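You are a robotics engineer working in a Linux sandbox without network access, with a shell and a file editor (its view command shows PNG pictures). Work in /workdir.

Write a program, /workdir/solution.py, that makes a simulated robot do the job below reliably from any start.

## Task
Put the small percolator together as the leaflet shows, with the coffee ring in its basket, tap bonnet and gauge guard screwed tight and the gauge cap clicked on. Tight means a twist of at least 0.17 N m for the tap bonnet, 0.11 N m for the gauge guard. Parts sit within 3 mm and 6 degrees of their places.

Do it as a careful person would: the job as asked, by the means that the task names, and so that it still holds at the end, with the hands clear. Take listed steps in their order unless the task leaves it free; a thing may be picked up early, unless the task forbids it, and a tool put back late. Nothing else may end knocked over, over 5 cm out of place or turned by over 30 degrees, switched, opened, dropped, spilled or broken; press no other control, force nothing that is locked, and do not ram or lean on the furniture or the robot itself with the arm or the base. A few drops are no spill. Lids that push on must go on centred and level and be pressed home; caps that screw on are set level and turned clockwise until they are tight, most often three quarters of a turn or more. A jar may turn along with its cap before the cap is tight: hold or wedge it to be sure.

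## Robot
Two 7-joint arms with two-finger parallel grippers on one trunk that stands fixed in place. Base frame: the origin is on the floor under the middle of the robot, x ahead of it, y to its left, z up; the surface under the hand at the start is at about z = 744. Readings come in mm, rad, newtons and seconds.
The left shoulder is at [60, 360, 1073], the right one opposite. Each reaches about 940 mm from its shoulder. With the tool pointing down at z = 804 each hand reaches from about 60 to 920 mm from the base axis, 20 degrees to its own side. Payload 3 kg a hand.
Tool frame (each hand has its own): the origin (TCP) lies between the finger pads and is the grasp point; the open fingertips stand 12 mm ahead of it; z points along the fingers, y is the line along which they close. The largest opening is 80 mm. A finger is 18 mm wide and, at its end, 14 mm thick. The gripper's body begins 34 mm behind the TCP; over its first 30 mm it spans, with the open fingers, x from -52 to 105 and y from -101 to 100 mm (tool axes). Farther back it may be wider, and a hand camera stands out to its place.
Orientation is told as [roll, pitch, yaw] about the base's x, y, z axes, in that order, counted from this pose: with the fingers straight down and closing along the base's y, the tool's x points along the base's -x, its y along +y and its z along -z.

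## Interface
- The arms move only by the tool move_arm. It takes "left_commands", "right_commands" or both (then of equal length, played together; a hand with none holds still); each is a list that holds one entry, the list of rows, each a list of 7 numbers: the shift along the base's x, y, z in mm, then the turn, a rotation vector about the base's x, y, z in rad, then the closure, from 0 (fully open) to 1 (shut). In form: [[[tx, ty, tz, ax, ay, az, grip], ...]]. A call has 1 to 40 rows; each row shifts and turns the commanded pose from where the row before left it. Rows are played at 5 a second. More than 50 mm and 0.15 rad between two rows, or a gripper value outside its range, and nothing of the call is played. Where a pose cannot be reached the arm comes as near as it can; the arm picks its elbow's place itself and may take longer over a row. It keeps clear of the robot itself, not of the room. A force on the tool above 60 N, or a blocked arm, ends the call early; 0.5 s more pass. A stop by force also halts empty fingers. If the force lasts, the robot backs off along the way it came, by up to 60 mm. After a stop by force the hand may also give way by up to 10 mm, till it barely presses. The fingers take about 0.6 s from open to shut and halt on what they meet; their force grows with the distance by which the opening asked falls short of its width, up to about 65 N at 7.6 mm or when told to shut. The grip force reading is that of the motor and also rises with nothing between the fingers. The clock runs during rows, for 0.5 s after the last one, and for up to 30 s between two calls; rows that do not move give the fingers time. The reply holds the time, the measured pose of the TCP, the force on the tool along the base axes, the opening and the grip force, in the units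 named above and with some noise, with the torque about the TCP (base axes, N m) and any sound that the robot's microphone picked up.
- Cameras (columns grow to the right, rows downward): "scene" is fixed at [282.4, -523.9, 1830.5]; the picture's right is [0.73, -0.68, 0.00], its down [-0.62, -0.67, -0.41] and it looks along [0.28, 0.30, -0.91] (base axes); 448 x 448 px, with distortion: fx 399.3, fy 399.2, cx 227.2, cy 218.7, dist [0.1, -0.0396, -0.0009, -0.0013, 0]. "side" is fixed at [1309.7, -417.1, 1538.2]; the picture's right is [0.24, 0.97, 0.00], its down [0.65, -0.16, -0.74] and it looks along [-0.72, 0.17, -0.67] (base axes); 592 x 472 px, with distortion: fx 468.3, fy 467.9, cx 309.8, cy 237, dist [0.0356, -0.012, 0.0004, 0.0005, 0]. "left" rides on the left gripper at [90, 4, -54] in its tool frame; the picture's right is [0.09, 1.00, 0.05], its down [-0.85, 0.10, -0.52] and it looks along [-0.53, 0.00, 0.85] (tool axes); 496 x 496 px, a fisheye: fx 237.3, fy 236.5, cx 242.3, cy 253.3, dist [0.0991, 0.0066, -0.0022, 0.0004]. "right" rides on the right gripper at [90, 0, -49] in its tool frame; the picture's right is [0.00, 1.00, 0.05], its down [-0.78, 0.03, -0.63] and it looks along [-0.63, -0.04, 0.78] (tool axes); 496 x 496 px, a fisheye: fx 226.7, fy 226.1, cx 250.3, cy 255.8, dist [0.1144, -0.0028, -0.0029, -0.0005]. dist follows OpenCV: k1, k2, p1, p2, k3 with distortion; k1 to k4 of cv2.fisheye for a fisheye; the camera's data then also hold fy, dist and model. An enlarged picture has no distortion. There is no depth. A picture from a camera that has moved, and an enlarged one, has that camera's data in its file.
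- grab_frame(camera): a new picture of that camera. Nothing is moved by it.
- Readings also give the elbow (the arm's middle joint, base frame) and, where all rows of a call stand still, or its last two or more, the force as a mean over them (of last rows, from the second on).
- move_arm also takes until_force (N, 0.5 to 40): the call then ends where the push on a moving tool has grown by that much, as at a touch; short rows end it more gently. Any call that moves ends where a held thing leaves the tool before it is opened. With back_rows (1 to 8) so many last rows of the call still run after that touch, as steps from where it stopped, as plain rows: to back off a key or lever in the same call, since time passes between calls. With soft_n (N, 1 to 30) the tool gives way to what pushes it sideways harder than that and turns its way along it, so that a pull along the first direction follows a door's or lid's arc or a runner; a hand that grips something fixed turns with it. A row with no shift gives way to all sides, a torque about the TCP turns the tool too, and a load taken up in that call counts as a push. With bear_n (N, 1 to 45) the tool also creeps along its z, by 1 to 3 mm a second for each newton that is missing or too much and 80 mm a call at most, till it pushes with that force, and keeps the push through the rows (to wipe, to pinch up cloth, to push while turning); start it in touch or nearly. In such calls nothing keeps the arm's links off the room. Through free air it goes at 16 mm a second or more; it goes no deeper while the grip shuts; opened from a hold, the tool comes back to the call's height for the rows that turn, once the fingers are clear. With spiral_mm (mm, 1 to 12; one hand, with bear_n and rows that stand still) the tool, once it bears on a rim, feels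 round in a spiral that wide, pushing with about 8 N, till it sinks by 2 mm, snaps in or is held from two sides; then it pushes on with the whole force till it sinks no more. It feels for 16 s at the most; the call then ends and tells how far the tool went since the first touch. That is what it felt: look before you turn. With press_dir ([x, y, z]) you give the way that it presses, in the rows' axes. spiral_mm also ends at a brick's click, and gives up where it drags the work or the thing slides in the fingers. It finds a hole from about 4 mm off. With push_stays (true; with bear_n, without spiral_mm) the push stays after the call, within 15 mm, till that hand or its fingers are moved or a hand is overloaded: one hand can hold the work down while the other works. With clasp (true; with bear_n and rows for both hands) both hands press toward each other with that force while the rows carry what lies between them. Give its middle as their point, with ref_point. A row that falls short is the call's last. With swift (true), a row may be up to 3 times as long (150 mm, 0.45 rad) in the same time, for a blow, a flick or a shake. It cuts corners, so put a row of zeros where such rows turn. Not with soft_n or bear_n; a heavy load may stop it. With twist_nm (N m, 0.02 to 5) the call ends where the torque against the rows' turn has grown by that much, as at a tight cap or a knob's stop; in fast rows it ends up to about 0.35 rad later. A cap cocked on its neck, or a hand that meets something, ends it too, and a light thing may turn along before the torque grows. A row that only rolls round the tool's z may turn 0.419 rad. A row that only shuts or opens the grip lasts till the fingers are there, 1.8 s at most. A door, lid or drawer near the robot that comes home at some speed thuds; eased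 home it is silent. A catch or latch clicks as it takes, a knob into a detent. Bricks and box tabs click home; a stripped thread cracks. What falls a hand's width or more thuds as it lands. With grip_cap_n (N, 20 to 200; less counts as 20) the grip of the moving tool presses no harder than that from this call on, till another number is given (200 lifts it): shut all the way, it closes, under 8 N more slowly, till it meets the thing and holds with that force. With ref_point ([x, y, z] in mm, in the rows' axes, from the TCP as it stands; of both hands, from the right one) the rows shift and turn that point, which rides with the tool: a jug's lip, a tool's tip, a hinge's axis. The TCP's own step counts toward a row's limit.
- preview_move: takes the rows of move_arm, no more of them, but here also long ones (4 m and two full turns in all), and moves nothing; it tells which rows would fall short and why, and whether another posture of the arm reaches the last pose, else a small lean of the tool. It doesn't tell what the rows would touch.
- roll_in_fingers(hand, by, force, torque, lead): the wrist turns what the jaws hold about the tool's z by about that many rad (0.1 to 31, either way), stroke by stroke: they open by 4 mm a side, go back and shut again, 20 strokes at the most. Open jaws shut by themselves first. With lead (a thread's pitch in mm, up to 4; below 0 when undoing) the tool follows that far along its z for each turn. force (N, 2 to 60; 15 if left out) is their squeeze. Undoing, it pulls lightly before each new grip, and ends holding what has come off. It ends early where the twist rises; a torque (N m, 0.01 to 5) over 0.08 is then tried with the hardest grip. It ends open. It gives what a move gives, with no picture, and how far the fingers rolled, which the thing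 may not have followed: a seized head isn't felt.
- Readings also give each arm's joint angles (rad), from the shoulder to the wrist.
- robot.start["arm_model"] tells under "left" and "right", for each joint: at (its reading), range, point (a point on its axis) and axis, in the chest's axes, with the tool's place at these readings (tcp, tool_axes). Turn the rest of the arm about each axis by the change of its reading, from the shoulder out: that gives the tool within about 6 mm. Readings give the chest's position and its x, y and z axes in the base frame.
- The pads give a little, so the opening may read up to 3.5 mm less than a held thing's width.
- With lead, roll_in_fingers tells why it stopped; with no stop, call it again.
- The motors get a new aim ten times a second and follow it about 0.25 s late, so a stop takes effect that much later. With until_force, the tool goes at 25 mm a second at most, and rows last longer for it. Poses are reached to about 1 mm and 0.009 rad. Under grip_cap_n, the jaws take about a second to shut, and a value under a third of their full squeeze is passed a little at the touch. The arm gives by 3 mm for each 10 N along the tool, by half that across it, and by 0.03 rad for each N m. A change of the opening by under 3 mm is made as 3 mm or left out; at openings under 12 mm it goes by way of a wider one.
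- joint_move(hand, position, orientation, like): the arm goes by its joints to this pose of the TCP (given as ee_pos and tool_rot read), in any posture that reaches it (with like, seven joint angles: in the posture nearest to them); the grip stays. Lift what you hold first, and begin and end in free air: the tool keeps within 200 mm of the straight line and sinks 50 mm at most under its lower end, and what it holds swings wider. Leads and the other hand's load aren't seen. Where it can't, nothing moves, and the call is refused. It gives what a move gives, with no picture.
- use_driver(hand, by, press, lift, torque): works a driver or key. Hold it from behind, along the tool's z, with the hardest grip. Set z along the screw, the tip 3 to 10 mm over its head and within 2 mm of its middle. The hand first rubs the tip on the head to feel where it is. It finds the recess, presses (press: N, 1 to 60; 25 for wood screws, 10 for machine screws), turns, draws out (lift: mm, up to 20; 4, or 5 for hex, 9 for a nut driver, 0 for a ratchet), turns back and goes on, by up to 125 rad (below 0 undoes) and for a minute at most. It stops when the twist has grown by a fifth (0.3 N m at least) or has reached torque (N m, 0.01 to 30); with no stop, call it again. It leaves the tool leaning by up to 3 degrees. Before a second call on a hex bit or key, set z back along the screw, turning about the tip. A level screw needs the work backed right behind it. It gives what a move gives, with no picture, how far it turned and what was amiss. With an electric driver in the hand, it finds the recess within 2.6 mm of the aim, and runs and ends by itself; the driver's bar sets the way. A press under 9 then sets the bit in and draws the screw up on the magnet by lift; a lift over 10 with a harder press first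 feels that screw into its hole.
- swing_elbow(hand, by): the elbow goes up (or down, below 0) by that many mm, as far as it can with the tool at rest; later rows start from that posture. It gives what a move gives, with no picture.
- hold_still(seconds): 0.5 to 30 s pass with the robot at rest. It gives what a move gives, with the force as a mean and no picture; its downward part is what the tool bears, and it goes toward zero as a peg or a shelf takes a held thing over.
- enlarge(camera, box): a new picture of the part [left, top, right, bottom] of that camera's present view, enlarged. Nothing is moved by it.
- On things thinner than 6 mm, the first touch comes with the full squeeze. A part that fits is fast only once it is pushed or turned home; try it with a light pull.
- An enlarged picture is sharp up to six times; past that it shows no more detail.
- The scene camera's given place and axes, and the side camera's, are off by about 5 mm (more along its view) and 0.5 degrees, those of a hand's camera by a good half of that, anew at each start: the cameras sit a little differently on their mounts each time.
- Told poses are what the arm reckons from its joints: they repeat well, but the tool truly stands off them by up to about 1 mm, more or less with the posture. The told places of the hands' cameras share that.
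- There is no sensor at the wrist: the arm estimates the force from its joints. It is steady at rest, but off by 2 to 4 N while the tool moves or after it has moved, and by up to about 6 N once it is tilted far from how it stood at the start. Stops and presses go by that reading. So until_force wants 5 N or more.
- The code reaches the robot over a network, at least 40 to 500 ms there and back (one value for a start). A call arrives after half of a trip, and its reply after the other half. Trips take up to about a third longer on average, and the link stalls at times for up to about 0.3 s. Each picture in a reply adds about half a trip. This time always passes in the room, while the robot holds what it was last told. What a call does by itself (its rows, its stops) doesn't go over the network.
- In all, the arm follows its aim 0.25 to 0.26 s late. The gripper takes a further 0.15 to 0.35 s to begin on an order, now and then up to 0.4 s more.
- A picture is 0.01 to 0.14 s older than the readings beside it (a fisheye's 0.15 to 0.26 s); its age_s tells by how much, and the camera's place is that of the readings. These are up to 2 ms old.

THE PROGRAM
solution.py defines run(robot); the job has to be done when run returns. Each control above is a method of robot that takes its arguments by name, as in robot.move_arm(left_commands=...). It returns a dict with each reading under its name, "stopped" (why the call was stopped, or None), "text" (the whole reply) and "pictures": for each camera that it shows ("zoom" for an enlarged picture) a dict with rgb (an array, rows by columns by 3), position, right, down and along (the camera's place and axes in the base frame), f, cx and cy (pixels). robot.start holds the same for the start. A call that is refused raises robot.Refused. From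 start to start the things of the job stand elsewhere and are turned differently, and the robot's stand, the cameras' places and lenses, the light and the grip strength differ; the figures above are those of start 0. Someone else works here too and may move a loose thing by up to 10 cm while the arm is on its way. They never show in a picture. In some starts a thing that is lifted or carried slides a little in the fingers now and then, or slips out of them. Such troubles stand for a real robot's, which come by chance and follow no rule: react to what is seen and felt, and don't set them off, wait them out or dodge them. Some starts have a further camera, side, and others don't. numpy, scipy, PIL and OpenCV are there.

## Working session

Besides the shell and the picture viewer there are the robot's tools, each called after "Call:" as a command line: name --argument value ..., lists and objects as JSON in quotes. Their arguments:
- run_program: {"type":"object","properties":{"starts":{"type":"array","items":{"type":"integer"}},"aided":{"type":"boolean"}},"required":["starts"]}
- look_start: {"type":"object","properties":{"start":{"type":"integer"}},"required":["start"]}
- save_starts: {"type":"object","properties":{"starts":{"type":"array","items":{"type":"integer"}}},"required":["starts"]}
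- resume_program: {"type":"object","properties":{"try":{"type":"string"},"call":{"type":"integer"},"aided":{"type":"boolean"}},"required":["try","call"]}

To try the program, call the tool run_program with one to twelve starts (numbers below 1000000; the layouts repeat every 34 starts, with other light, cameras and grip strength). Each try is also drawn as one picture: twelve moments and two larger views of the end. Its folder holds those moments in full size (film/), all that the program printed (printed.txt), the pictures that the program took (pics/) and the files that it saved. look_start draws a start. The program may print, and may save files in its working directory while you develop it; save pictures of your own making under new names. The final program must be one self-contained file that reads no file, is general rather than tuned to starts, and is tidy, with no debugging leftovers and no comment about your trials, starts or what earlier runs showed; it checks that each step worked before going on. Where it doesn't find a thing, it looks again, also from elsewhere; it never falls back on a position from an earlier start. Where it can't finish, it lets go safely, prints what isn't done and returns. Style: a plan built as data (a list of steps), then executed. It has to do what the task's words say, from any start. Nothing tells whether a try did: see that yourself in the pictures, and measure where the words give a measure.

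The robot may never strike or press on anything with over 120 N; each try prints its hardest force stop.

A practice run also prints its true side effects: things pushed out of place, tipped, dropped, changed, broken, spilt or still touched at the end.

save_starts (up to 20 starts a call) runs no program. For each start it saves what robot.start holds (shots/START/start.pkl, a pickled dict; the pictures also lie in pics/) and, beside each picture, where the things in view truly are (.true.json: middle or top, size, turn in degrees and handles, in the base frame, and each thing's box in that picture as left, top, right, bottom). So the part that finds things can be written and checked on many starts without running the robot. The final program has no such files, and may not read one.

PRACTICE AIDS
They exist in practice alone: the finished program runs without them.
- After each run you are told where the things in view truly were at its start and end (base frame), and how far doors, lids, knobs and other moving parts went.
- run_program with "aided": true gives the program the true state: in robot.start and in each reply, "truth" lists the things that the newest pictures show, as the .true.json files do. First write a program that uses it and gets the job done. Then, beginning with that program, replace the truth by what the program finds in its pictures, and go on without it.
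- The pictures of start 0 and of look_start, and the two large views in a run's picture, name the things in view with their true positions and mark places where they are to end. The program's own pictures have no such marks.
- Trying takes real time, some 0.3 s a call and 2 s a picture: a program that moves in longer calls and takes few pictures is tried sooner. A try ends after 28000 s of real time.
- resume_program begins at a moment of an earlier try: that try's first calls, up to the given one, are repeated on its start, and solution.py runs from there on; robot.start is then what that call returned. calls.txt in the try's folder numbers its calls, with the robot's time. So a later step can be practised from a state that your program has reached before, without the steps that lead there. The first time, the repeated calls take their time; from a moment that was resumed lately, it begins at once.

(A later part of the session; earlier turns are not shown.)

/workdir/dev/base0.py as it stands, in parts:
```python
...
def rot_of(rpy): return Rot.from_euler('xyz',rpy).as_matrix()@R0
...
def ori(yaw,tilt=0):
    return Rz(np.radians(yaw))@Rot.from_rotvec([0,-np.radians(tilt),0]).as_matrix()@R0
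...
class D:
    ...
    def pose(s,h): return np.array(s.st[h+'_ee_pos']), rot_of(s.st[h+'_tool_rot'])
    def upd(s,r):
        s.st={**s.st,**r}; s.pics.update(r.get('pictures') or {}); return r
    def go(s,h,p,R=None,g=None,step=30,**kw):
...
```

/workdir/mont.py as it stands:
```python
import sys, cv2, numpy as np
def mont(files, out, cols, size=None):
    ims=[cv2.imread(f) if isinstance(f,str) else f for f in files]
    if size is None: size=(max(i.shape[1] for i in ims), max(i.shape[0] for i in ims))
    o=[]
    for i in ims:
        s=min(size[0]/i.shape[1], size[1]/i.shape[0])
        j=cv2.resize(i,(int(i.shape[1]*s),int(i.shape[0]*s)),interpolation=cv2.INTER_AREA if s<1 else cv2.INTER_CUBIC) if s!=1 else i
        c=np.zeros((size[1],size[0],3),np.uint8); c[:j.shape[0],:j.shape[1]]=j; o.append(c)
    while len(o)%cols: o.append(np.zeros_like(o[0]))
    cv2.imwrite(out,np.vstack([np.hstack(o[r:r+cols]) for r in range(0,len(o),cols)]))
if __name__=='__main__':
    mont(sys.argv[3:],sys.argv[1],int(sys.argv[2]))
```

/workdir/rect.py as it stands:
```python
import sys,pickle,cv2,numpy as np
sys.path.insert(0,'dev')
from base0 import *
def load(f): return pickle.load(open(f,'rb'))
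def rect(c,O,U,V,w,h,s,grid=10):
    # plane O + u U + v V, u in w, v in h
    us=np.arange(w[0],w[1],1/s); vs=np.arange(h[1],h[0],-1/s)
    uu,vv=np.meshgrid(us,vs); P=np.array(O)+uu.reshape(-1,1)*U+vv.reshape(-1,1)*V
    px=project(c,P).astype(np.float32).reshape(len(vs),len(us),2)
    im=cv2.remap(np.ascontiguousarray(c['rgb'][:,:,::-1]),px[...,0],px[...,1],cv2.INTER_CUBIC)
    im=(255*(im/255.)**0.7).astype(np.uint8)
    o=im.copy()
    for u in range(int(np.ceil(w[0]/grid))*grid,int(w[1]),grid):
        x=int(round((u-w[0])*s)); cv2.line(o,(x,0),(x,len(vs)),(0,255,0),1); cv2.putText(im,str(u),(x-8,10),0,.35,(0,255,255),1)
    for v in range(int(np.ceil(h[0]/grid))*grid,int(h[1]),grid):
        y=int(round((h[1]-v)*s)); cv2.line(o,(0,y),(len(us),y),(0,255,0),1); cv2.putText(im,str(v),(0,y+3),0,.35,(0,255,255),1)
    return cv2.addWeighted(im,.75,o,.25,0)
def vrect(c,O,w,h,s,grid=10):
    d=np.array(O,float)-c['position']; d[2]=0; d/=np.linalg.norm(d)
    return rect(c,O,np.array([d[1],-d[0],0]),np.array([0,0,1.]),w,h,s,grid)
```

View /workdir/v/m.png

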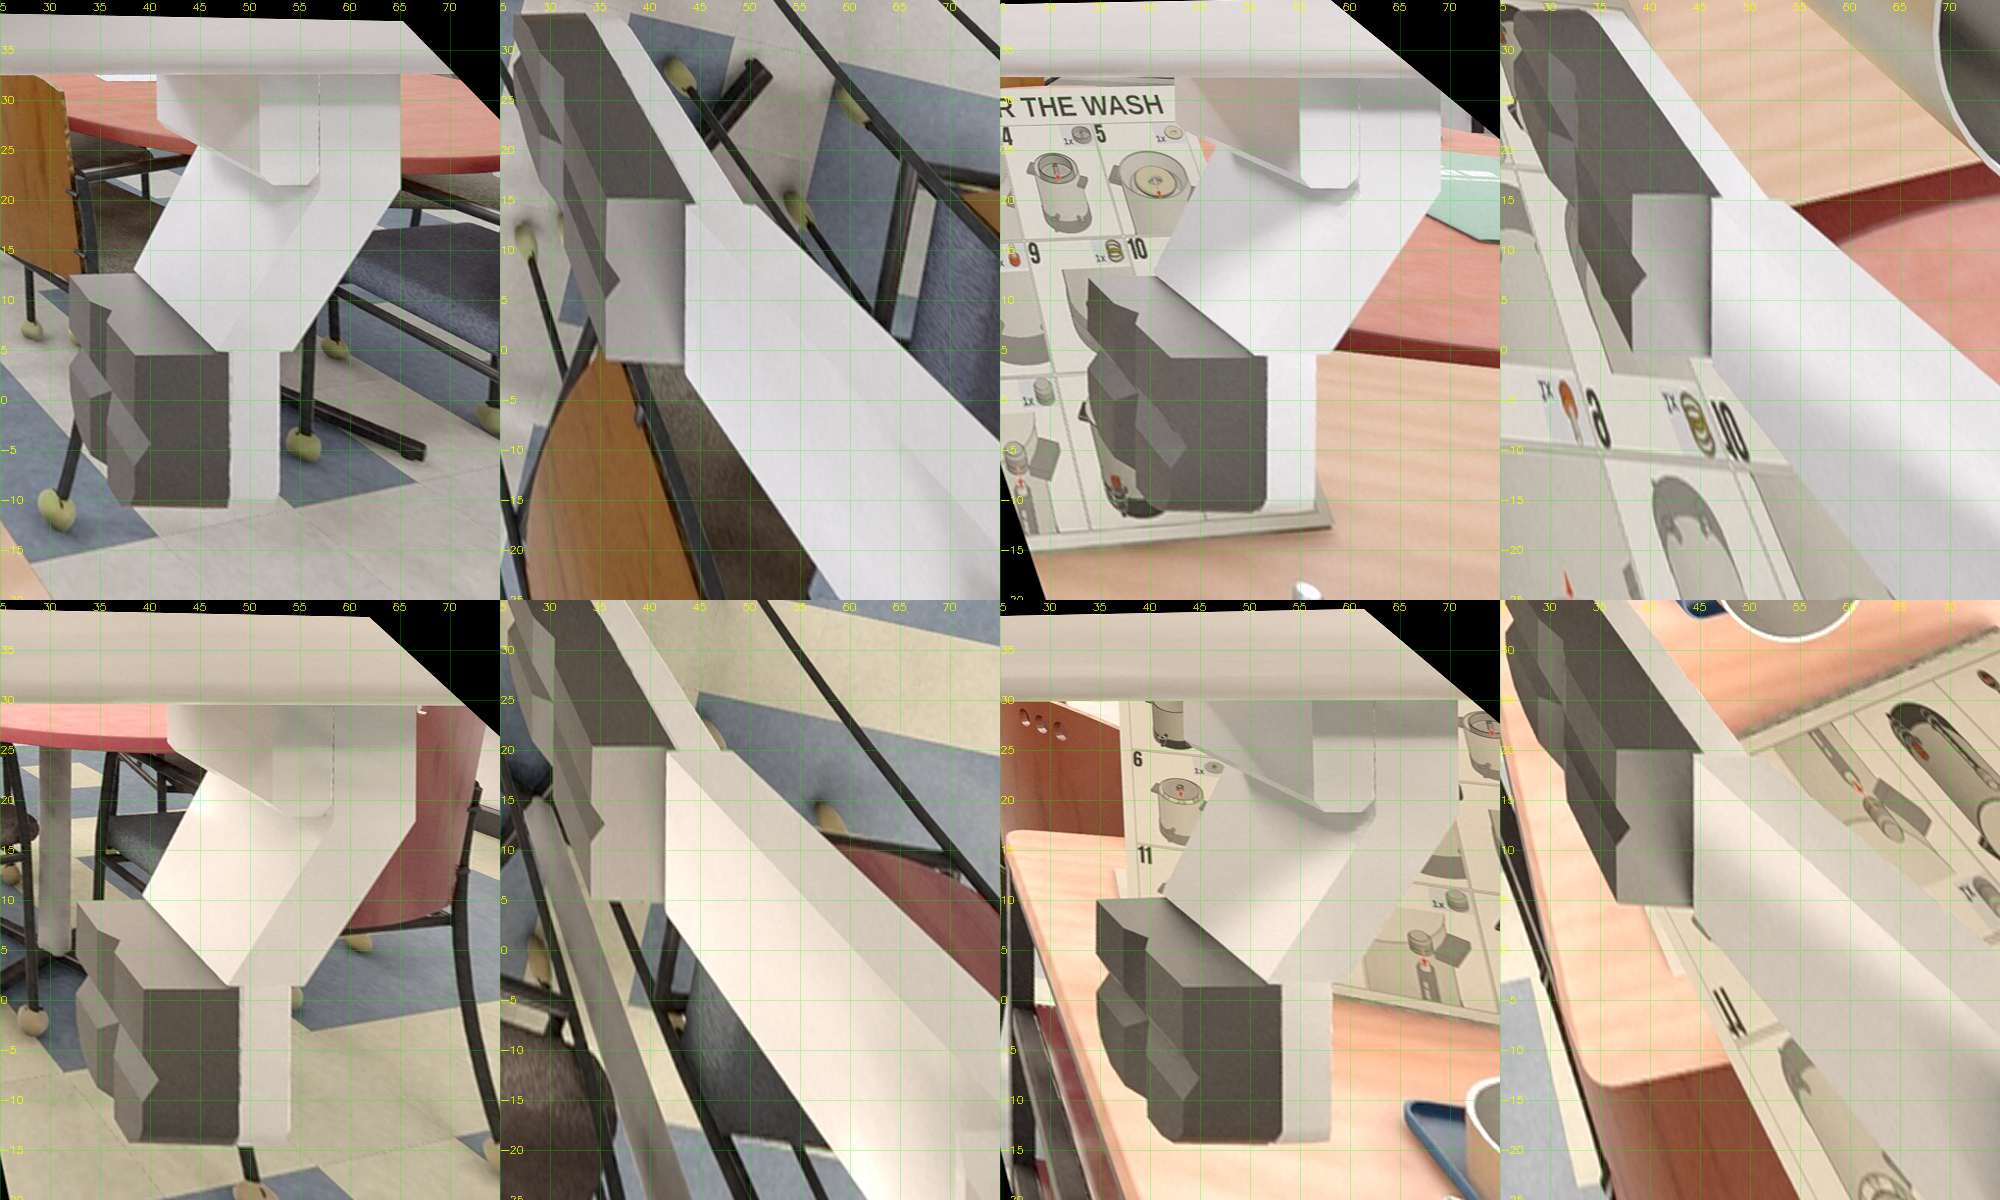

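```bash
cd /workdir; cat > cal1.py <<'E'
from rect import *
import glob
from scipy.optimize import least_squares
def rays(c,px):
    a=(px[:,0]-c['cx'])/c['f']; b=(px[:,1]-c['cy'])/c.get('fy',c['f'])
    if c.get('model')=='fisheye':
        r=np.hypot(a,b)+1e-9; k=c['dist']; ts=np.linspace(0,1.5,600); t=np.interp(r,ts*(1+k[0]*ts**2+k[1]*ts**4+k[2]*ts**6+k[3]*ts**8),ts)
        return np.c_[a/r*np.sin(t),b/r*np.sin(t),np.cos(t)]
    v=np.c_[a,b,np.ones_like(a)]; return v/np.linalg.norm(v,axis=1,keepdims=True)
def axes(c):
    A=np.c_[c['right'],c['down'],c['along']]; u,_,v=np.linalg.svd(A); return u@v
def calib(R,h,ks,verbose=False):
    cs=[load(f'{R}/{h}_spin{k}.pkl')[0] for k in ks]
    sift=cv2.SIFT_create(4000,contrastThreshold=0.015,enable_precise_upscale=True); F=[]
    for c in cs:
        g=cv2.cvtColor(c['rgb'],cv2.COLOR_RGB2GRAY); kp,de=sift.detectAndCompute(g,None); px=np.array([k.pt for k in kp]); v=rays(c,px)
        ok=(v[:,2]>.6)&(np.array([k.size for k in kp])<8); F.append((v[ok],de[ok]))
    M=[]
    for i in range(len(cs)):
        for j in range(i+1,len(cs)):
            m=cv2.BFMatcher().knnMatch(F[i][1],F[j][1],k=2); m=[a for a,b in m if a.distance<.75*b.distance]
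            M.append((i,j,F[i][0][[a.queryIdx for a in m]],F[j][0][[a.trainIdx for a in m]]))
    def res(x):
        o=[]; dR=Rot.from_rotvec(x[3:]/1000).as_matrix()
        for i,j,a,b in M:
            A,B=axes(cs[i]),axes(cs[j]); t=cs[j]['position']+B@x[:3]-cs[i]['position']-A@x[:3]; t/=np.linalg.norm(t)
            a=a@(A@dR).T; b=b@(B@dR).T; na=np.cross(t,a); nb=np.cross(t,b)
            o.append(1000*(na*b).sum(1)/np.sqrt((na**2).sum(1)+(nb**2).sum(1)))
        return np.concatenate(o)
    x=np.zeros(6); ok=np.abs(res(x))<25
    for s in (4,1.5,.8):
        r=least_squares(lambda x:np.r_[res(x)[ok],x/8],x,loss='cauchy',f_scale=s); x=r.x
    e=res(x); sd=np.sqrt(np.diag(np.linalg.inv(r.jac.T@r.jac)))
    if verbose: print(R,h,ks,np.round(x,2),'n',(np.abs(e)<2).sum(),'mad %.2f'%np.median(np.abs(e[np.abs(e)<5])),np.round(sd,2))
    return x
if __name__=='__main__':
    out={}
    for R in sorted(glob.glob('runs/008*')):
        for h in ('left','right'):
            calib(R,h,[0,1,2,3,4],True); out[R,h]=calib(R,h,range(7),True)
    pickle.dump(out,open('cal1.pkl','wb'))
E
python3 cal1.py
```

```text
runs/008_start1 left [0, 1, 2, 3, 4] [ 0.64 16.01  1.61 -2.97 -4.15  6.88] n 656 mad 0.68 [ 2.35 10.58  8.33  0.53  9.13 14.93]
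runs/008_start1 left range(0, 7) [ 0.49  7.47 11.19 -3.36 -0.2   0.82] n 1481 mad 0.60 [0.75 3.19 5.82 0.32 0.31 0.37]
runs/008_start1 right [0, 1, 2, 3, 4] [  2.72  -0.66  -2.68 -10.69  -0.53   0.08] n 325 mad 0.63 [1.23 7.38 9.64 0.99 4.36 6.36]
runs/008_start1 right range(0, 7) [ 3.52 -5.56 -0.12 -9.6  -1.47  1.75] n 770 mad 0.68 [0.4  3.57 6.53 0.4  0.46 0.46]
runs/008_start3 left [0, 1, 2, 3, 4] [ 2.27 32.08  1.86 -2.57  3.13  2.16] n 729 mad 0.66 [ 0.87 10.57  8.48  0.58  4.5   7.94]
runs/008_start3 left range(0, 7) [ 3.68  0.25 -8.13 -2.3   5.37 -1.4 ] n 1643 mad 0.65 [0.36 4.79 8.24 0.34 0.24 0.31]
runs/008_start3 right [0, 1, 2, 3, 4] [ 0.93  2.55 -2.43  1.03 -1.23 -2.21] n 423 mad 0.64 [0.88 8.13 8.95 0.64 4.58 7.52]
runs/008_start3 right range(0, 7) [  1.04  -7.59 -20.68   0.66  -1.2   -1.53] n 870 mad 0.76 [ 0.33  6.86 13.29  0.42  0.46  0.62]
runs/008_start5 left [0, 1, 2, 3, 4] [  6.51 -11.28  48.99  -3.64 -38.86  69.9 ] n 1255 mad 0.55 [ 2.09  9.98 13.21  1.54 12.36 20.13]
runs/008_start5 left range(0, 7) [ 4.52 -1.47 -5.81  1.26  2.47  2.14] n 2768 mad 0.61 [0.42 3.41 6.28 0.25 0.29 0.3 ]
runs/008_start5 right [0, 1, 2, 3, 4] [ 0.94 10.5  -1.45  1.94 -1.06 -6.11] n 391 mad 0.55 [1.11 9.81 8.31 0.71 7.   9.75]
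runs/008_start5 right range(0, 7) [ 0.04 -2.57  0.72  2.43 -3.47 -2.46] n 859 mad 0.61 [0.48 2.79 5.72 0.41 0.41 0.4 ]
runs/008_start7 left [0, 1, 2, 3, 4] [ 4.92  2.44 70.5   2.4   4.77 -0.51] n 788 mad 0.66 [ 0.49  7.32 10.9   0.46  5.21  7.71]
runs/008_start7 left range(0, 7) [ 3.2  14.25 30.47  2.33  5.02 -0.32] n 1680 mad 0.67 [0.74 3.01 6.85 0.31 0.22 0.27]
runs/008_start7 right [0, 1, 2, 3, 4] [-1.29  0.8   1.92 -1.58  0.75  2.83] n 487 mad 0.79 [1.13 7.52 8.77 0.57 5.53 7.46]
runs/008_start7 right range(0, 7) [-2.95 10.75 21.44 -1.6  -1.42  5.52] n 930 mad 0.89 [0.67 3.07 6.93 0.47 0.47 0.55]
```

```bash
cd /workdir; cat > cal2.py <<'E'
from rect import *
from cal1 import axes
import glob
from scipy.optimize import least_squares
from mont import mont
ref=pickle.load(open('cal1.pkl','rb'))
G0=dict(a=8.75,zt=-5.,y0=0.,t=9.4,ts=8.2,tp=14.4,gw=3.,gd=1.6,zg=3.4,zb=11.,yo=27.,xo=10.,zo=-21.,y1=16.,x1=8.75,yi=20.,zi=-24.,xi=-10.,yk=13.,xk=10.,zk=-21.5,yk2=17.,gw2=3.,gd2=1.6,a2=8.75)
def segs(g):
    globals().update(g)
    return [((a,y0,zt),(a,y0+t,zt)),((a,y0+t,zt),(a,y0+t,zt+13)),((a,y0,zt),(a,y0,zg-gw2)),((a,y0,zg-gw2),(a,y0+gd2,zg)),((a,y0+gd2,zg),(a,y0,zg+gw2)),
     ((a,y0,zt),(gw,y0,zt)),((gw,y0,zt),(0,y0+gd,zt)),((0,y0+gd,zt),(-gw,y0,zt)),((-gw,y0,zt),(-a,y0,zt)),((-a,y0,zt),(-a,y0+ts,zt)),((-a,y0+ts,zt),(a,y0+ts,zt)),
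     ((a,tp,zt),(a,tp,zt+13)),((a-.3,y0+1,zb),(a-.3,y0+t,zb)),((xo,yo,zo),(xo,yo,-31)),((x1,y1,zt),(xo,yo,zo)),((-a,y0+ts,zt),(xi,yi,zi))]
def pts(g,gap,sides):
    P=[];T=[];I=[]
    for s in sides:
        for k,(p,q) in enumerate(segs(g)):
            p=np.array(p,float);q=np.array(q,float); n=NS[k]
            u=np.linspace(.2,.8,n)[:,None]; w=p+(q-p)*u; w[:,1]=s*(w[:,1]+gap/2); d=(q-p)*[1,s,1]
            P.append(w);T.append(np.tile(d/np.linalg.norm(d),(n,1))); I+= [k]*n
    return np.vstack(P),np.vstack(T),np.array(I)
NS=[10,10,4,3,3,4,3,3,4,8,12,10,8,8,12,12]
def prep(c):
    return cv2.GaussianBlur(np.sqrt(c['rgb'].astype(np.float32)*255+200),(0,0),.9)
def prof(img,px,n,L):
    s=np.arange(-L-1,L+1.01,.5); t=np.c_[-n[:,1],n[:,0]]; acc=0
    for k in (-1.5,0,1.5):
        q=(px[:,None]+s[None,:,None]*n[:,None]+k*t[:,None]).astype(np.float32)
        acc=acc+cv2.remap(img,q[...,0],q[...,1],cv2.INTER_LINEAR,borderMode=cv2.BORDER_REPLICATE)/3
    return s[1:-1],np.linalg.norm(acc[:,2:]-acc[:,:-2],axis=2)
class Shot:
    def __init__(s,f,h,sg):
        s.c,st=load(f); s.gap=st[h+'_finger_gap']; s.sides=[sg] if sg else [1,-1]; s.img=prep(s.c)
        p=np.array(st[h+'_ee_pos']); M=rot_of(st[h+'_tool_rot']); s.t=M.T@(s.c['position']-p); s.A=M.T@axes(s.c)
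    def proj(s,P,x):
        d=(P-s.t0-s.A0@x[:3])@(s.A0@Rot.from_rotvec(x[3:]/1000).as_matrix()); return d[:,:2]/d[:,2:]*s.c['f']+[s.c['cx'],s.c['cy']]
    def geo(s,g,x):
        P,T,I=pts(g,s.gap,s.sides); u=s.proj(P,x); t=s.proj(P+.1*T,x)-u; t/=np.linalg.norm(t,axis=1,keepdims=True); return u,np.c_[-t[:,1],t[:,0]],I
    def search(s,g,x,L):
        u,n,I=s.geo(g,x); d,e=prof(s.img,u,n,L); w=e*np.exp(-.5*(d/L)**2); k=np.clip(w.argmax(1),1,len(d)-2); r=np.arange(len(k))
        a,b,c=e[r,k-1],e[r,k],e[r,k+1]; off=d[k]+.5*np.clip((a-c)/(2*(a-2*b+c)-1e-6),-1,1)
        s.q=u+off[:,None]*n; s.n=n; s.w=np.minimum(b/6,1)*(b>1.5)*(b>=a)*(b>=c)*(u.min(1)>5)*(u.max(1)<490); s.I=I
    def res(s,g,x): return ((s.proj(pts(g,s.gap,s.sides)[0],x)-s.q)*s.n).sum(1)*s.w
def coarse(S,g,x):
    for sh in S:
        sh.gx=cv2.Sobel(cv2.GaussianBlur(sh.img,(0,0),2),-1,1,0)/8; sh.gy=cv2.Sobel(cv2.GaussianBlur(sh.img,(0,0),2),-1,0,1)/8
    best=(-1,None)
    for step,rng in ((.7,9),(.25,1)):
        gr=np.arange(-rng,rng+.01,step); D=np.stack(np.meshgrid(gr,gr,gr),-1).reshape(-1,3); sc=0
        for sh in S:
            u,n,I=sh.geo(g,x); u=u[::2];n=n[::2]; J=np.stack([sh.geo(g,x+np.eye(6)[k])[0][::2]-u for k in range(3)])
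            q=np.clip(np.rint(u+np.einsum('dk,knc->dnc',D,J)).astype(int),0,495); H,W=sh.img.shape[:2]; qx=np.minimum(q[...,0],W-1); qy=np.minimum(q[...,1],H-1)
            v=np.abs(sh.gx[qy,qx,1]*n[:,0]+sh.gy[qy,qx,1]*n[:,1]); sc=sc+np.minimum(v,3).mean(1)
        x=x+np.r_[D[sc.argmax()],0,0,0]
    return x
if __name__=='__main__':
    inst=[];X=[]
    for (R,h),x in ref.items():
        S=[Shot(f'{R}/{h}_fin{g}_{sg}.pkl',h,sg) for g,sg in ((0,1),(0,-1),(.4,1),(.4,-1),(.8,0))]
        for s in S: s.t0=np.mean([k.t for k in S],0); s.A0=Rot.from_matrix([k.A for k in S]).mean().as_matrix()
        x=coarse(S[:2],G0,np.r_[0,0,0,x[3:]]); print(R,h,np.round(x,2),[s.gap for s in S]); inst.append(S); X.append(x)
    keys=[k for k in G0 if k not in('zt','y0','yk','xk','zk','yk2','a2','zi','zo')]; X=np.array(X); R0_=X[:,3:].copy()
    v=np.r_[X.ravel(),[G0[k] for k in keys],np.zeros(16)]
    def un(v): return v[:48].reshape(8,6),{**G0,**dict(zip(keys,v[48:48+len(keys)]))},v[48+len(keys):].reshape(8,2)
    def setgap(S,dg):
        for s,k in zip(S,(None,None,0,0,1)):
            if not hasattr(s,'g0'): s.g0=s.gap
            s.gap=s.g0+(0 if k is None else dg[k])
    for L in (12,7,4,3,3):
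        X,g,dg=un(v)
        for S,x,e in zip(inst,X,dg):
            setgap(S,e)
            for s in S: s.search(g,x,L)
        def res(v):
            X,g,dg=un(v); o=[]
            for S,x,e in zip(inst,X,dg):
                setgap(S,e); o+=[s.res(g,x) for s in S]
            return np.r_[np.concatenate(o),((X[:,3:]-R0_)*.7).ravel(),(v[48:48+len(keys)]-[G0[k] for k in keys])*.2,dg.ravel()*2]
        r=least_squares(res,v,loss='soft_l1',f_scale=L/8,max_nfev=6); v=r.x; print(L,np.median(np.abs(r.fun)))
    X,g,dg=un(v); print({k:round(float(g[k]),2) for k in g}); print(np.round(np.c_[X,X[:,3:]-R0_,dg],2))
    print('mean tool-frame shift',np.mean([S[0].A0@x[:3] for S,x in zip(inst,X)],0))
    pickle.dump((g,X),open('cal2.pkl','wb'))
    E=np.concatenate([s.res(g,x) for S,x in zip(inst,X) for s in S]); I=np.concatenate([s.I for S in inst for s in S]); W=np.concatenate([s.w for S in inst for s in S])
    for k in range(16): print(k,'%.2f %.2f'%(np.median(np.abs(E[(I==k)&(W>0)])),W[I==k].mean()),end=' | ')
    o=[]
    for S,x in list(zip(inst,X))[::4]:
        for s in (S[0],S[1],S[4]):
            im=cv2.resize(s.c['rgb'][:,:,::-1],None,fx=1.3,fy=1.3)
            for u in s.geo(g,x)[0]: cv2.circle(im,tuple(np.rint(((u+.5)*1.3-.5)*8).astype(int)),8,(0,0,255),-1,cv2.LINE_AA,3)
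            o.append(im)
    mont(o,'v/m.png',3)
    print()
    for S,x in zip(inst,X):
        y=np.r_[x[:3],0,0,0]; y=coarse(S[:2],g,y)
        for L in (8,4,3,3):
            for s in S[:2]: s.search(g,y,L)
            y=least_squares(lambda y:np.r_[np.concatenate([s.res(g,y) for s in S[:2]]),y[3:]*.05],y,loss='cauchy',f_scale=L/6).x
        print(np.round(y-x,2))
E
time python3 cal2.py
```

```text
runs/008_start1 left [ 1.75  0.1   0.1  -3.36 -0.2   0.82] [80.0, 80.0, 48.1, 48.1, 16.0]
runs/008_start1 right [ 2.2  -3.4   5.65 -9.6  -1.47  1.75] [80.0, 80.0, 48.1, 48.1, 16.0]
runs/008_start3 left [ 1.5   2.65 -0.85 -2.3   5.37 -1.4 ] [79.9, 79.9, 48.1, 48.1, 16.0]
runs/008_start3 right [ 0.35 -1.3  -7.15  0.66 -1.2  -1.53] [79.9, 79.9, 48.1, 48.1, 16.0]
runs/008_start5 left [ 3.85 -0.6  -3.2   1.26  2.47  2.14] [80.0, 80.0, 48.1, 48.1, 16.0]
runs/008_start5 right [-0.6  -2.9   4.75  2.43 -3.47 -2.46] [80.0, 80.0, 48.1, 48.1, 16.0]
runs/008_start7 left [-0.6  -0.85  2.4   2.33  5.02 -0.32] [79.9, 79.9, 48.1, 48.1, 15.9]
runs/008_start7 right [-1.55  0.55 -0.85 -1.6  -1.42  5.52] [79.9, 79.9, 48.1, 48.1, 15.9]
12 0.5051015430958016
7 0.33293313950148073
4 0.2689716602352853
3 0.20423718846454053
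3 0.19729388842115197
{'a': 8.85, 'zt': -5.0, 'y0': 0.0, 't': 9.49, 'ts': 8.39, 'tp': 14.4, 'gw': 2.19, 'gd': 1.59, 'zg': 3.79, 'zb': 10.41, 'yo': 25.68, 'xo': 9.86, 'zo': -21.0, 'y1': 15.26, 'x1': 8.74, 'yi': 18.13, 'zi': -24.0, 'xi': -10.36, 'yk': 13.0, 'xk': 10.0, 'zk': -21.5, 'yk2': 17.0, 'gw2': 2.3, 'gd2': 1.63, 'a2': 8.75}
[[ 1.66  0.51  0.32 -2.17 -2.06 -2.24  1.18 -1.86 -3.06 -0.2  -0.19]
 [ 2.77 -3.01  6.03 -8.83 -4.66  0.88  0.77 -3.19 -0.87 -0.16 -0.13]
 [ 1.15  3.15 -0.58 -2.46  6.98 -1.17 -0.16  1.61  0.23 -0.23 -0.19]
 [ 0.29 -0.96 -6.88  1.07 -0.79 -0.07  0.41  0.41  1.46 -0.24 -0.2 ]
 [ 3.84  0.18 -2.31  2.74 -0.74 -1.87  1.48 -3.21 -4.02 -0.24 -0.25]
 [-0.37 -2.54  4.86  3.   -7.67 -5.3   0.56 -4.21 -2.84 -0.15 -0.22]
 [-0.79 -0.4   2.66  2.34  5.15 -2.66  0.01  0.12 -2.34 -0.21 -0.15]
 [-1.68  1.08 -0.54 -1.38 -1.11  5.66  0.23  0.31  0.14 -0.29 -0.12]]
mean tool-frame shift [-0.1380066   0.75518203  0.50203383]
0 0.07 0.93 | 1 0.18 0.91 | 2 0.29 0.81 | 3 0.19 0.86 | 4 0.13 0.92 | 5 0.31 0.84 | 6 0.15 0.96 | 7 0.24 0.94 | 8 0.30 0.80 | 9 0.29 0.86 | 10 0.50 0.85 | 11 0.42 0.86 | 12 0.40 0.86 | 13 0.25 0.50 | 14 0.56 0.65 | 15 0.70 0.67 | 
[ 0.03  0.27 -0.2   3.48 -0.43  0.02]
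[ 0.04  0.14 -0.14  1.94 -0.35  0.26]
[ 0.    0.1  -0.04  1.17 -0.28 -0.24]
[ 0.54  0.38 -0.21  4.14 -3.79  1.92]
[-0.16  0.35 -0.29  4.48  0.86 -0.69]
[ 0.19  0.16 -0.11  2.25 -1.7   0.25]
[-0.02  0.25 -0.11  2.94 -0.02 -0.26]
[ 0.35  0.4  -0.15  4.49 -2.72  1.33]
real	0m44.908s
user	0m41.531s
sys	0m0.652s
```

View /workdir/v/m.png

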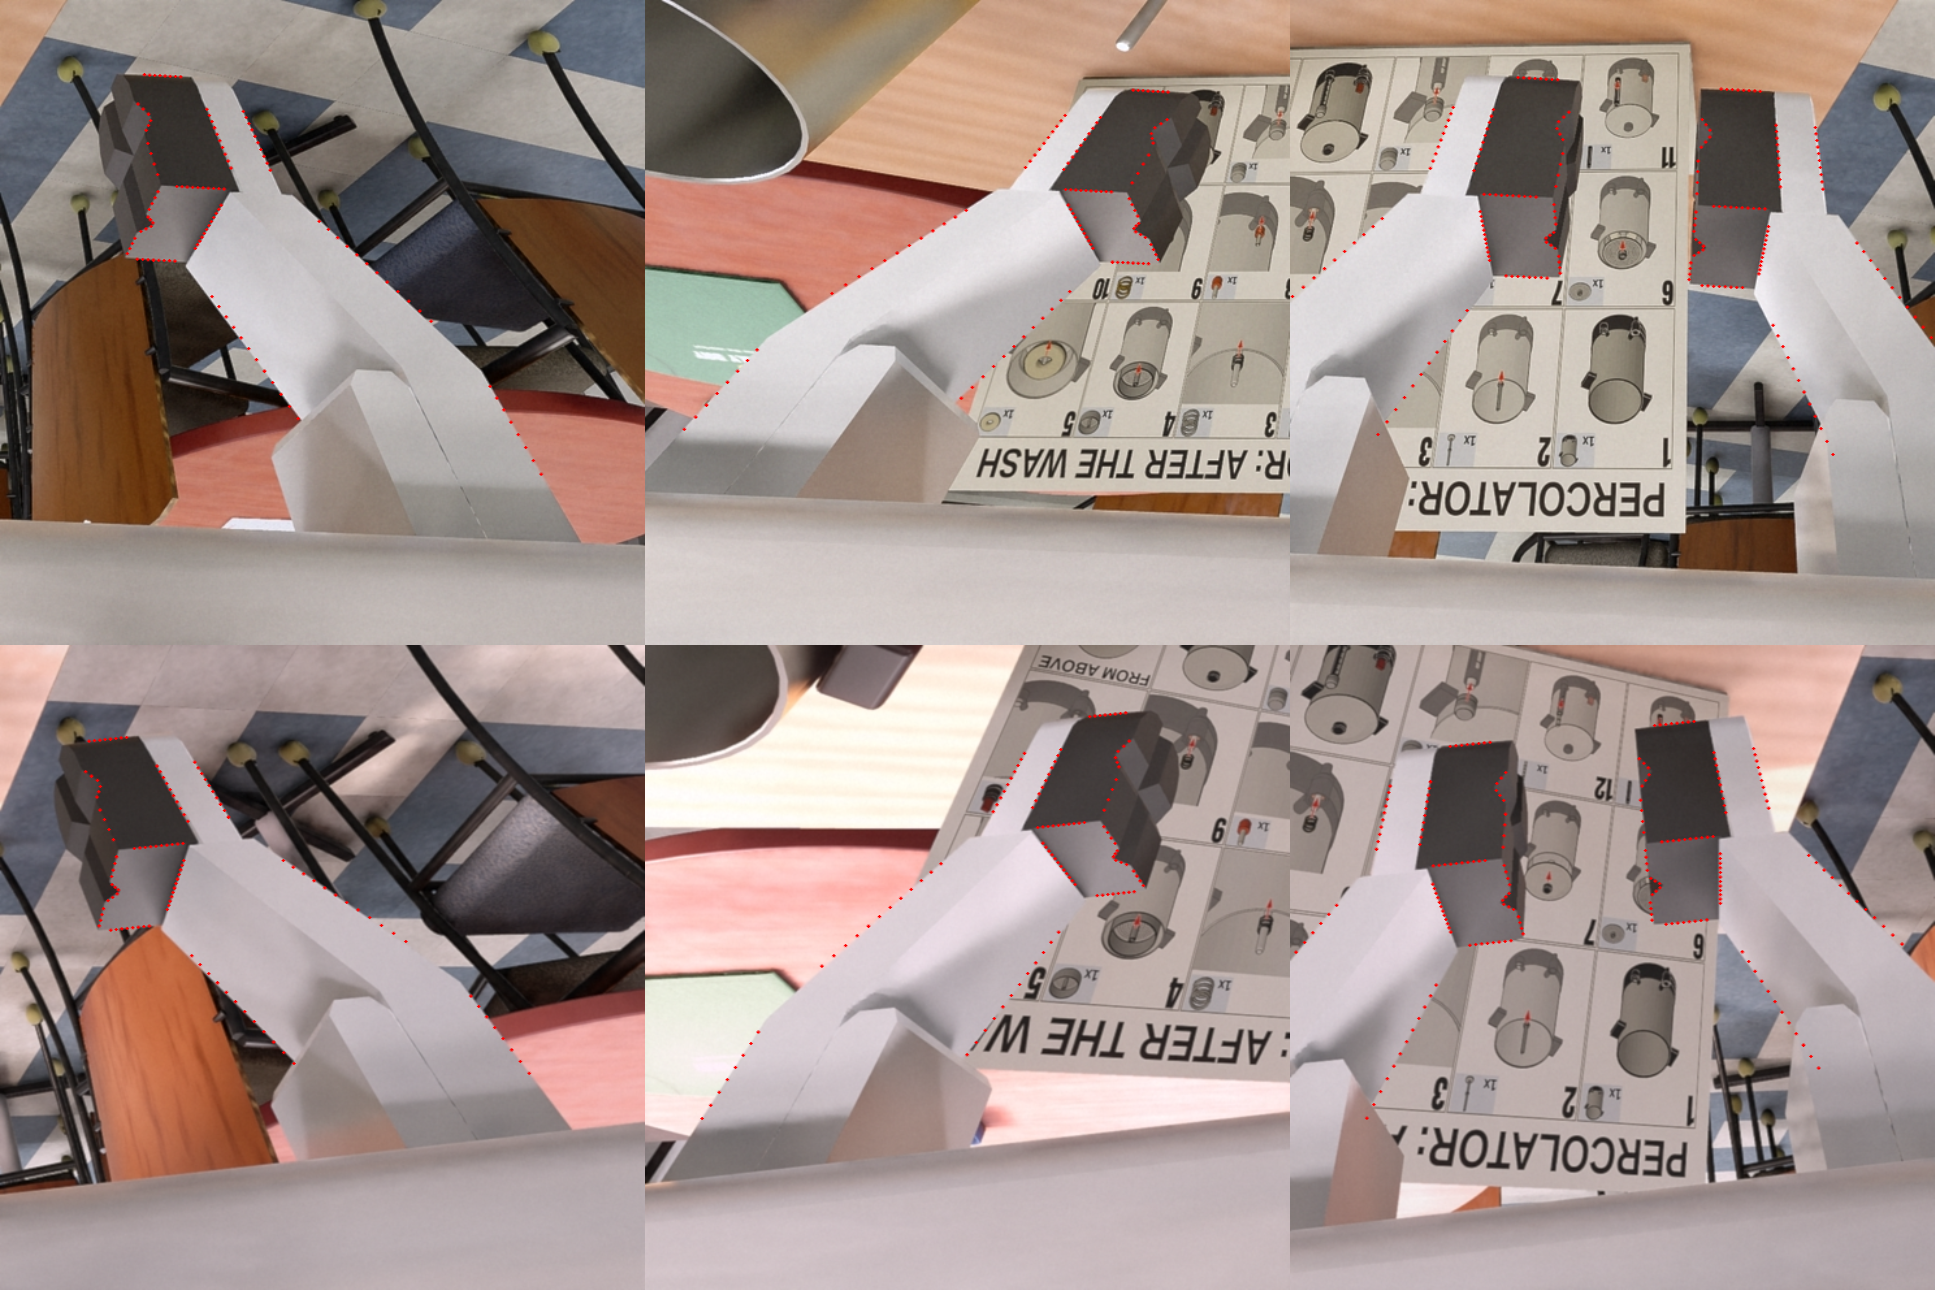

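```bash
cd /workdir; cat > dev/e4.py <<'E'
def run(robot):
    d=D(robot); h='right'
    d.go(h,[600,-300,1000],ori(0))
    p0,Ra=d.pose(h)
    def mv(v,n=1,hold=0,**k):
        d.upd(robot.move_arm(right_commands=[[[*[float(a)/n for a in v],0,0,0,0]]*n+[[0]*7]*hold],**k)); p,R=d.pose(h)
        return np.round(p-p0,1),np.round(1000*Rot.from_matrix(R@Ra.T).as_rotvec()),d.st[h+'_ft_force'],d.st[h+'_ft_torque'],d.st[h+'_joint angles'],d.st['time']
    for v,n in (([0,0,0],3),([.3,0,0],8),([-.3,0,0],8),([0,.3,0],6),([0,-.3,0],6),([0,0,-2],8),([0,0,10],3),([0,0,-10],3),([0,0,30],1),([0,0,-30],1),([0,0,30],1),([0,0,-30],1)):
        tot=np.zeros(3)
        for i in range(n): tot+=v; print(np.round(tot,1),*mv(v))
    for i in range(3): print(*mv([0,0,0],1,5))
    for i in range(3):
        print(*mv([40,0,0],2,5)); print(*mv([-40,0,0],2,5))
E
cat dev/base0.py dev/e4.py > solution.py
python3 - <<'E'
import sys; sys.path.insert(0,'/workdir')
from rect import *
from cal1 import axes
for h in ('left','right'):
  for k in range(7):
    c,st=load(f'/workdir/runs/008_start1/{h}_spin{k}.pkl'); p=np.array(st[h+'_ee_pos']); M=rot_of(st[h+'_tool_rot']); A=M.T@axes(c)
    if k==0: A0=A
    print(np.round(M.T@(c['position']-p),2), np.round(1000*Rot.from_matrix(A@A0.T).as_rotvec(),1), st[h+'_tool_rot'])
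E
```

```text
[ 86.49   3.44 -48.03] [0. 0. 0.] [-0.002, 0.002, -1.222]
[ 86.55   3.5  -48.03] [-0.2 -0.6 -1.3] [0.0, 0.002, -0.613]
[ 86.31   3.27 -47.83] [-0.4 -2.7 -0.3] [0.0, 0.002, -0.005]
[ 86.63   3.45 -47.71] [ 1.  -4.3 -0.8] [0.007, -0.005, 0.614]
[ 86.94   3.58 -47.72] [ 1.9 -3.4 -0.2] [-0.005, 0.0, 1.222]
[ 86.42   3.54 -47.82] [ 0.6 -2.  -0.7] [0.003, -0.351, 0.0]
[ 86.34   3.67 -47.91] [ 0.2 -0.7 -0.5] [-0.005, 0.347, -0.003]
[ 88.14   2.6  -48.76] [0. 0. 0.] [0.0, -0.003, -1.22]
[ 88.34   2.64 -48.38] [-0.6 -1.4  0.7] [0.0, 0.007, -0.616]
[ 88.3    2.48 -48.51] [-1.7 -2.6  1.3] [-0.002, 0.0, 0.002]
[ 88.35   2.36 -48.63] [-1.2 -3.6 -0.4] [0.004, -0.005, 0.609]
[ 88.55   2.62 -48.65] [ 0.3 -4.5  0.2] [-0.002, 0.004, 1.225]
[ 88.11   2.7  -48.66] [-1.8 -1.8  0.6] [0.0, -0.353, 0.002]
[ 88.3    2.82 -48.75] [-1.4 -3.  -0.2] [-0.001, 0.349, -0.002]
```

Call:
run_program --starts '[3]'

```text
start 3: the program ran to its end; ended at 58 s after 59 calls; force stops 0; side effects: none; picture: runs/009_start3/film.png
truly, at the start (base frame, mm): pump stem middle [757.0, -78.0, 825.0], turned -53.0 degrees; stem spring middle [772.0, 166.0, 754.0], turned 102.0 degrees; coffee basket middle [764.0, 81.0, 775.0], turned 74.0 degrees; coffee filter ring middle [470.0, -515.0, 759.0], turned -71.0 degrees; spreader plate middle [629.0, -21.0, 758.0], turned -154.0 degrees; percolator lid middle [593.0, -635.0, 774.0], turned 8.0 degrees; tap seat cup middle [721.0, -2.0, 769.0], turned -137.0 degrees; tap spring middle [684.0, -94.0, 757.0], turned 94.0 degrees; sight tube middle [570.0, -493.0, 814.0], turned 68.0 degrees; tap bonnet middle [644.0, 105.0, 767.0], turned -46.0 degrees; gauge guard middle [635.0, -499.0, 813.0], turned 27.0 degrees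; gauge cap middle [436.0, -620.0, 762.0], turned 159.0 degrees; small percolator middle [652.0, -276.0, 859.0], turned -140.0 degrees
truly, at the end (base frame, mm): pump stem middle [757.0, -78.0, 825.0], turned -53.0 degrees; stem spring middle [772.0, 166.0, 754.0], turned 102.0 degrees; coffee basket middle [764.0, 81.0, 775.0], turned 74.0 degrees; coffee filter ring middle [470.0, -515.0, 759.0], turned -71.0 degrees; spreader plate middle [629.0, -21.0, 758.0], turned -154.0 degrees; percolator lid middle [593.0, -635.0, 774.0], turned 8.0 degrees; tap seat cup middle [721.0, -2.0, 769.0], turned -137.0 degrees; tap spring middle [684.0, -94.0, 757.0], turned 94.0 degrees; sight tube middle [570.0, -493.0, 814.0], turned 68.0 degrees; tap bonnet middle [644.0, 105.0, 767.0], turned -46.0 degrees; gauge guard middle [635.0, -499.0, 813.0], turned 27.0 degrees; gauge cap middle [436.0, -620.0, 762.0], turned 159.0 degrees; small percolator middle [652.0, -277.0, 859.0], turned -141.0 degrees; lid tray middle [553.0, -578.0, 758.0], turned -91.0 degrees; basket tray middle [691.0, 27.0, 752.0], turned -105.0 degrees
 0.05, -0.11] [0.012, 0.077, 0.099, 2.185, -0.01, 0.878, 0.117] 33.5
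[ 0.  0. 20.] [ 0.3 -0.4  3.8] [ 0. -2.  0.] [0.4, -0.7, -1.4] [-0.16, -0.04, -0.14] [0.012, 0.063, 0.099, 2.175, -0.009, 0.902, 0.115] 34.3
[ 0.  0. 30.] [ 0.2 -0.3 14. ] [ 0. -2.  0.] [0.0, -0.7, -0.2] [-0.07, -0.03, -0.15] [0.012, 0.049, 0.099, 2.164, -0.007, 0.929, 0.113] 35.1
[  0.   0. -10.] [ 0.3 -0.2  4.1] [ 0. -2. -2.] [-0.2, -1.5, 0.4] [0.04, -0.06, 0.08] [0.012, 0.063, 0.099, 2.175, -0.009, 0.904, 0.115] 35.9
[  0.   0. -20.] [ 0.3 -0.4 -5.3] [ 0. -2. -2.] [0.7, 0.0, 0.3] [-0.14, 0.02, 0.04] [0.012, 0.077, 0.099, 2.185, -0.01, 0.88, 0.117] 36.7
[  0.   0. -30.] [  0.2  -0.4 -15.6] [ 0. -2. -2.] [-0.3, -0.1, 2.4] [-0.26, 0.09, 0.05] [0.012, 0.091, 0.099, 2.194, -0.012, 0.855, 0.119] 37.5
[ 0.  0. 30.] [ 0.2 -0.5 14.4] [ 0. -2. -2.] [0.9, -0.4, -0.3] [-0.15, 0.11, -0.14] [0.012, 0.049, 0.099, 2.164, -0.007, 0.927, 0.113] 38.3
[  0.   0. -30.] [ -0.1   0.  -15.5] [0. 0. 0.] [-2.8, -0.4, 4.6] [-0.19, 0.12, -0.16] [0.014, 0.093, 0.098, 2.194, -0.012, 0.857, 0.119] 39.1
[ 0.  0. 30.] [ 0.1 -0.3 14.3] [ 0. -2.  0.] [0.6, -1.0, -1.0] [-0.18, 0.13, -0.2] [0.014, 0.049, 0.098, 2.164, -0.007, 0.927, 0.115] 39.9
[  0.   0. -30.] [ -0.1   0.1 -15.5] [0. 0. 0.] [-0.8, -1.0, 0.2] [-0.01, -0.15, -0.06] [0.014, 0.091, 0.098, 2.194, -0.012, 0.857, 0.119] 40.7
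[  0.   -0.3 -15.6] [ 0. -2.  0.] [-0.9, -1.2, 0.1] [0.01, -0.16, -0.07] [0.014, 0.091, 0.098, 2.194, -0.012, 0.855, 0.119] 42.5
[  0.   -0.3 -15.6] [ 0. -2.  0.] [-1.0, -1.2, 0.0] [0.01, -0.16, -0.08] [0.014, 0.091, 0.098, 2.194, -0.012, 0.855, 0.119] 44.3
[  0.   -0.3 -15.6] [ 0. -2.  0.] [-0.9, -1.2, -0.2] [-0.01, -0.15, -0.08] [0.014, 0.091, 0.098, 2.194, -0.012, 0.855, 0.119] 46.1
[ 40.3  -0.2 -16.1] [ 0. -2.  0.] [-0.9, -1.1, -0.7] [-0.07, -0.13, -0.19] [0.014, 0.201, 0.093, 2.047, -0.024, 0.894, 0.119] 48.1
[  0.1  -0.3 -15.6] [ 0. -2. -2.] [1.2, -0.9, 0.3] [0.13, 0.16, -0.05] [0.016, 0.091, 0.096, 2.196, -0.012, 0.855, 0.119] 50.0
[ 40.2   0.1 -16.2] [ 0. -2.  0.] [-0.4, -0.2, -0.3] [-0.14, -0.1, 0.03] [0.016, 0.199, 0.093, 2.047, -0.023, 0.894, 0.119] 52.0
[  0.2   0.  -15.8] [ 0. -2. -2.] [-0.6, -1.1, 1.9] [0.21, -0.12, -0.1] [0.016, 0.091, 0.096, 2.194, -0.012, 0.855, 0.119] 54.1
[ 40.1  -0.1 -15.9] [ 0. -2. -2.] [-0.2, 0.1, 0.6] [-0.25, -0.17, 0.0] [0.016, 0.199, 0.091, 2.047, -0.023, 0.894, 0.119] 56.1
[ -0.1   0.  -15.7] [ 0. -2. -2.] [0.3, -2.0, 0.4] [0.13, 0.02, -0.08] [0.017, 0.091, 0.096, 2.196, -0.012, 0.855, 0.119] 58.1
```

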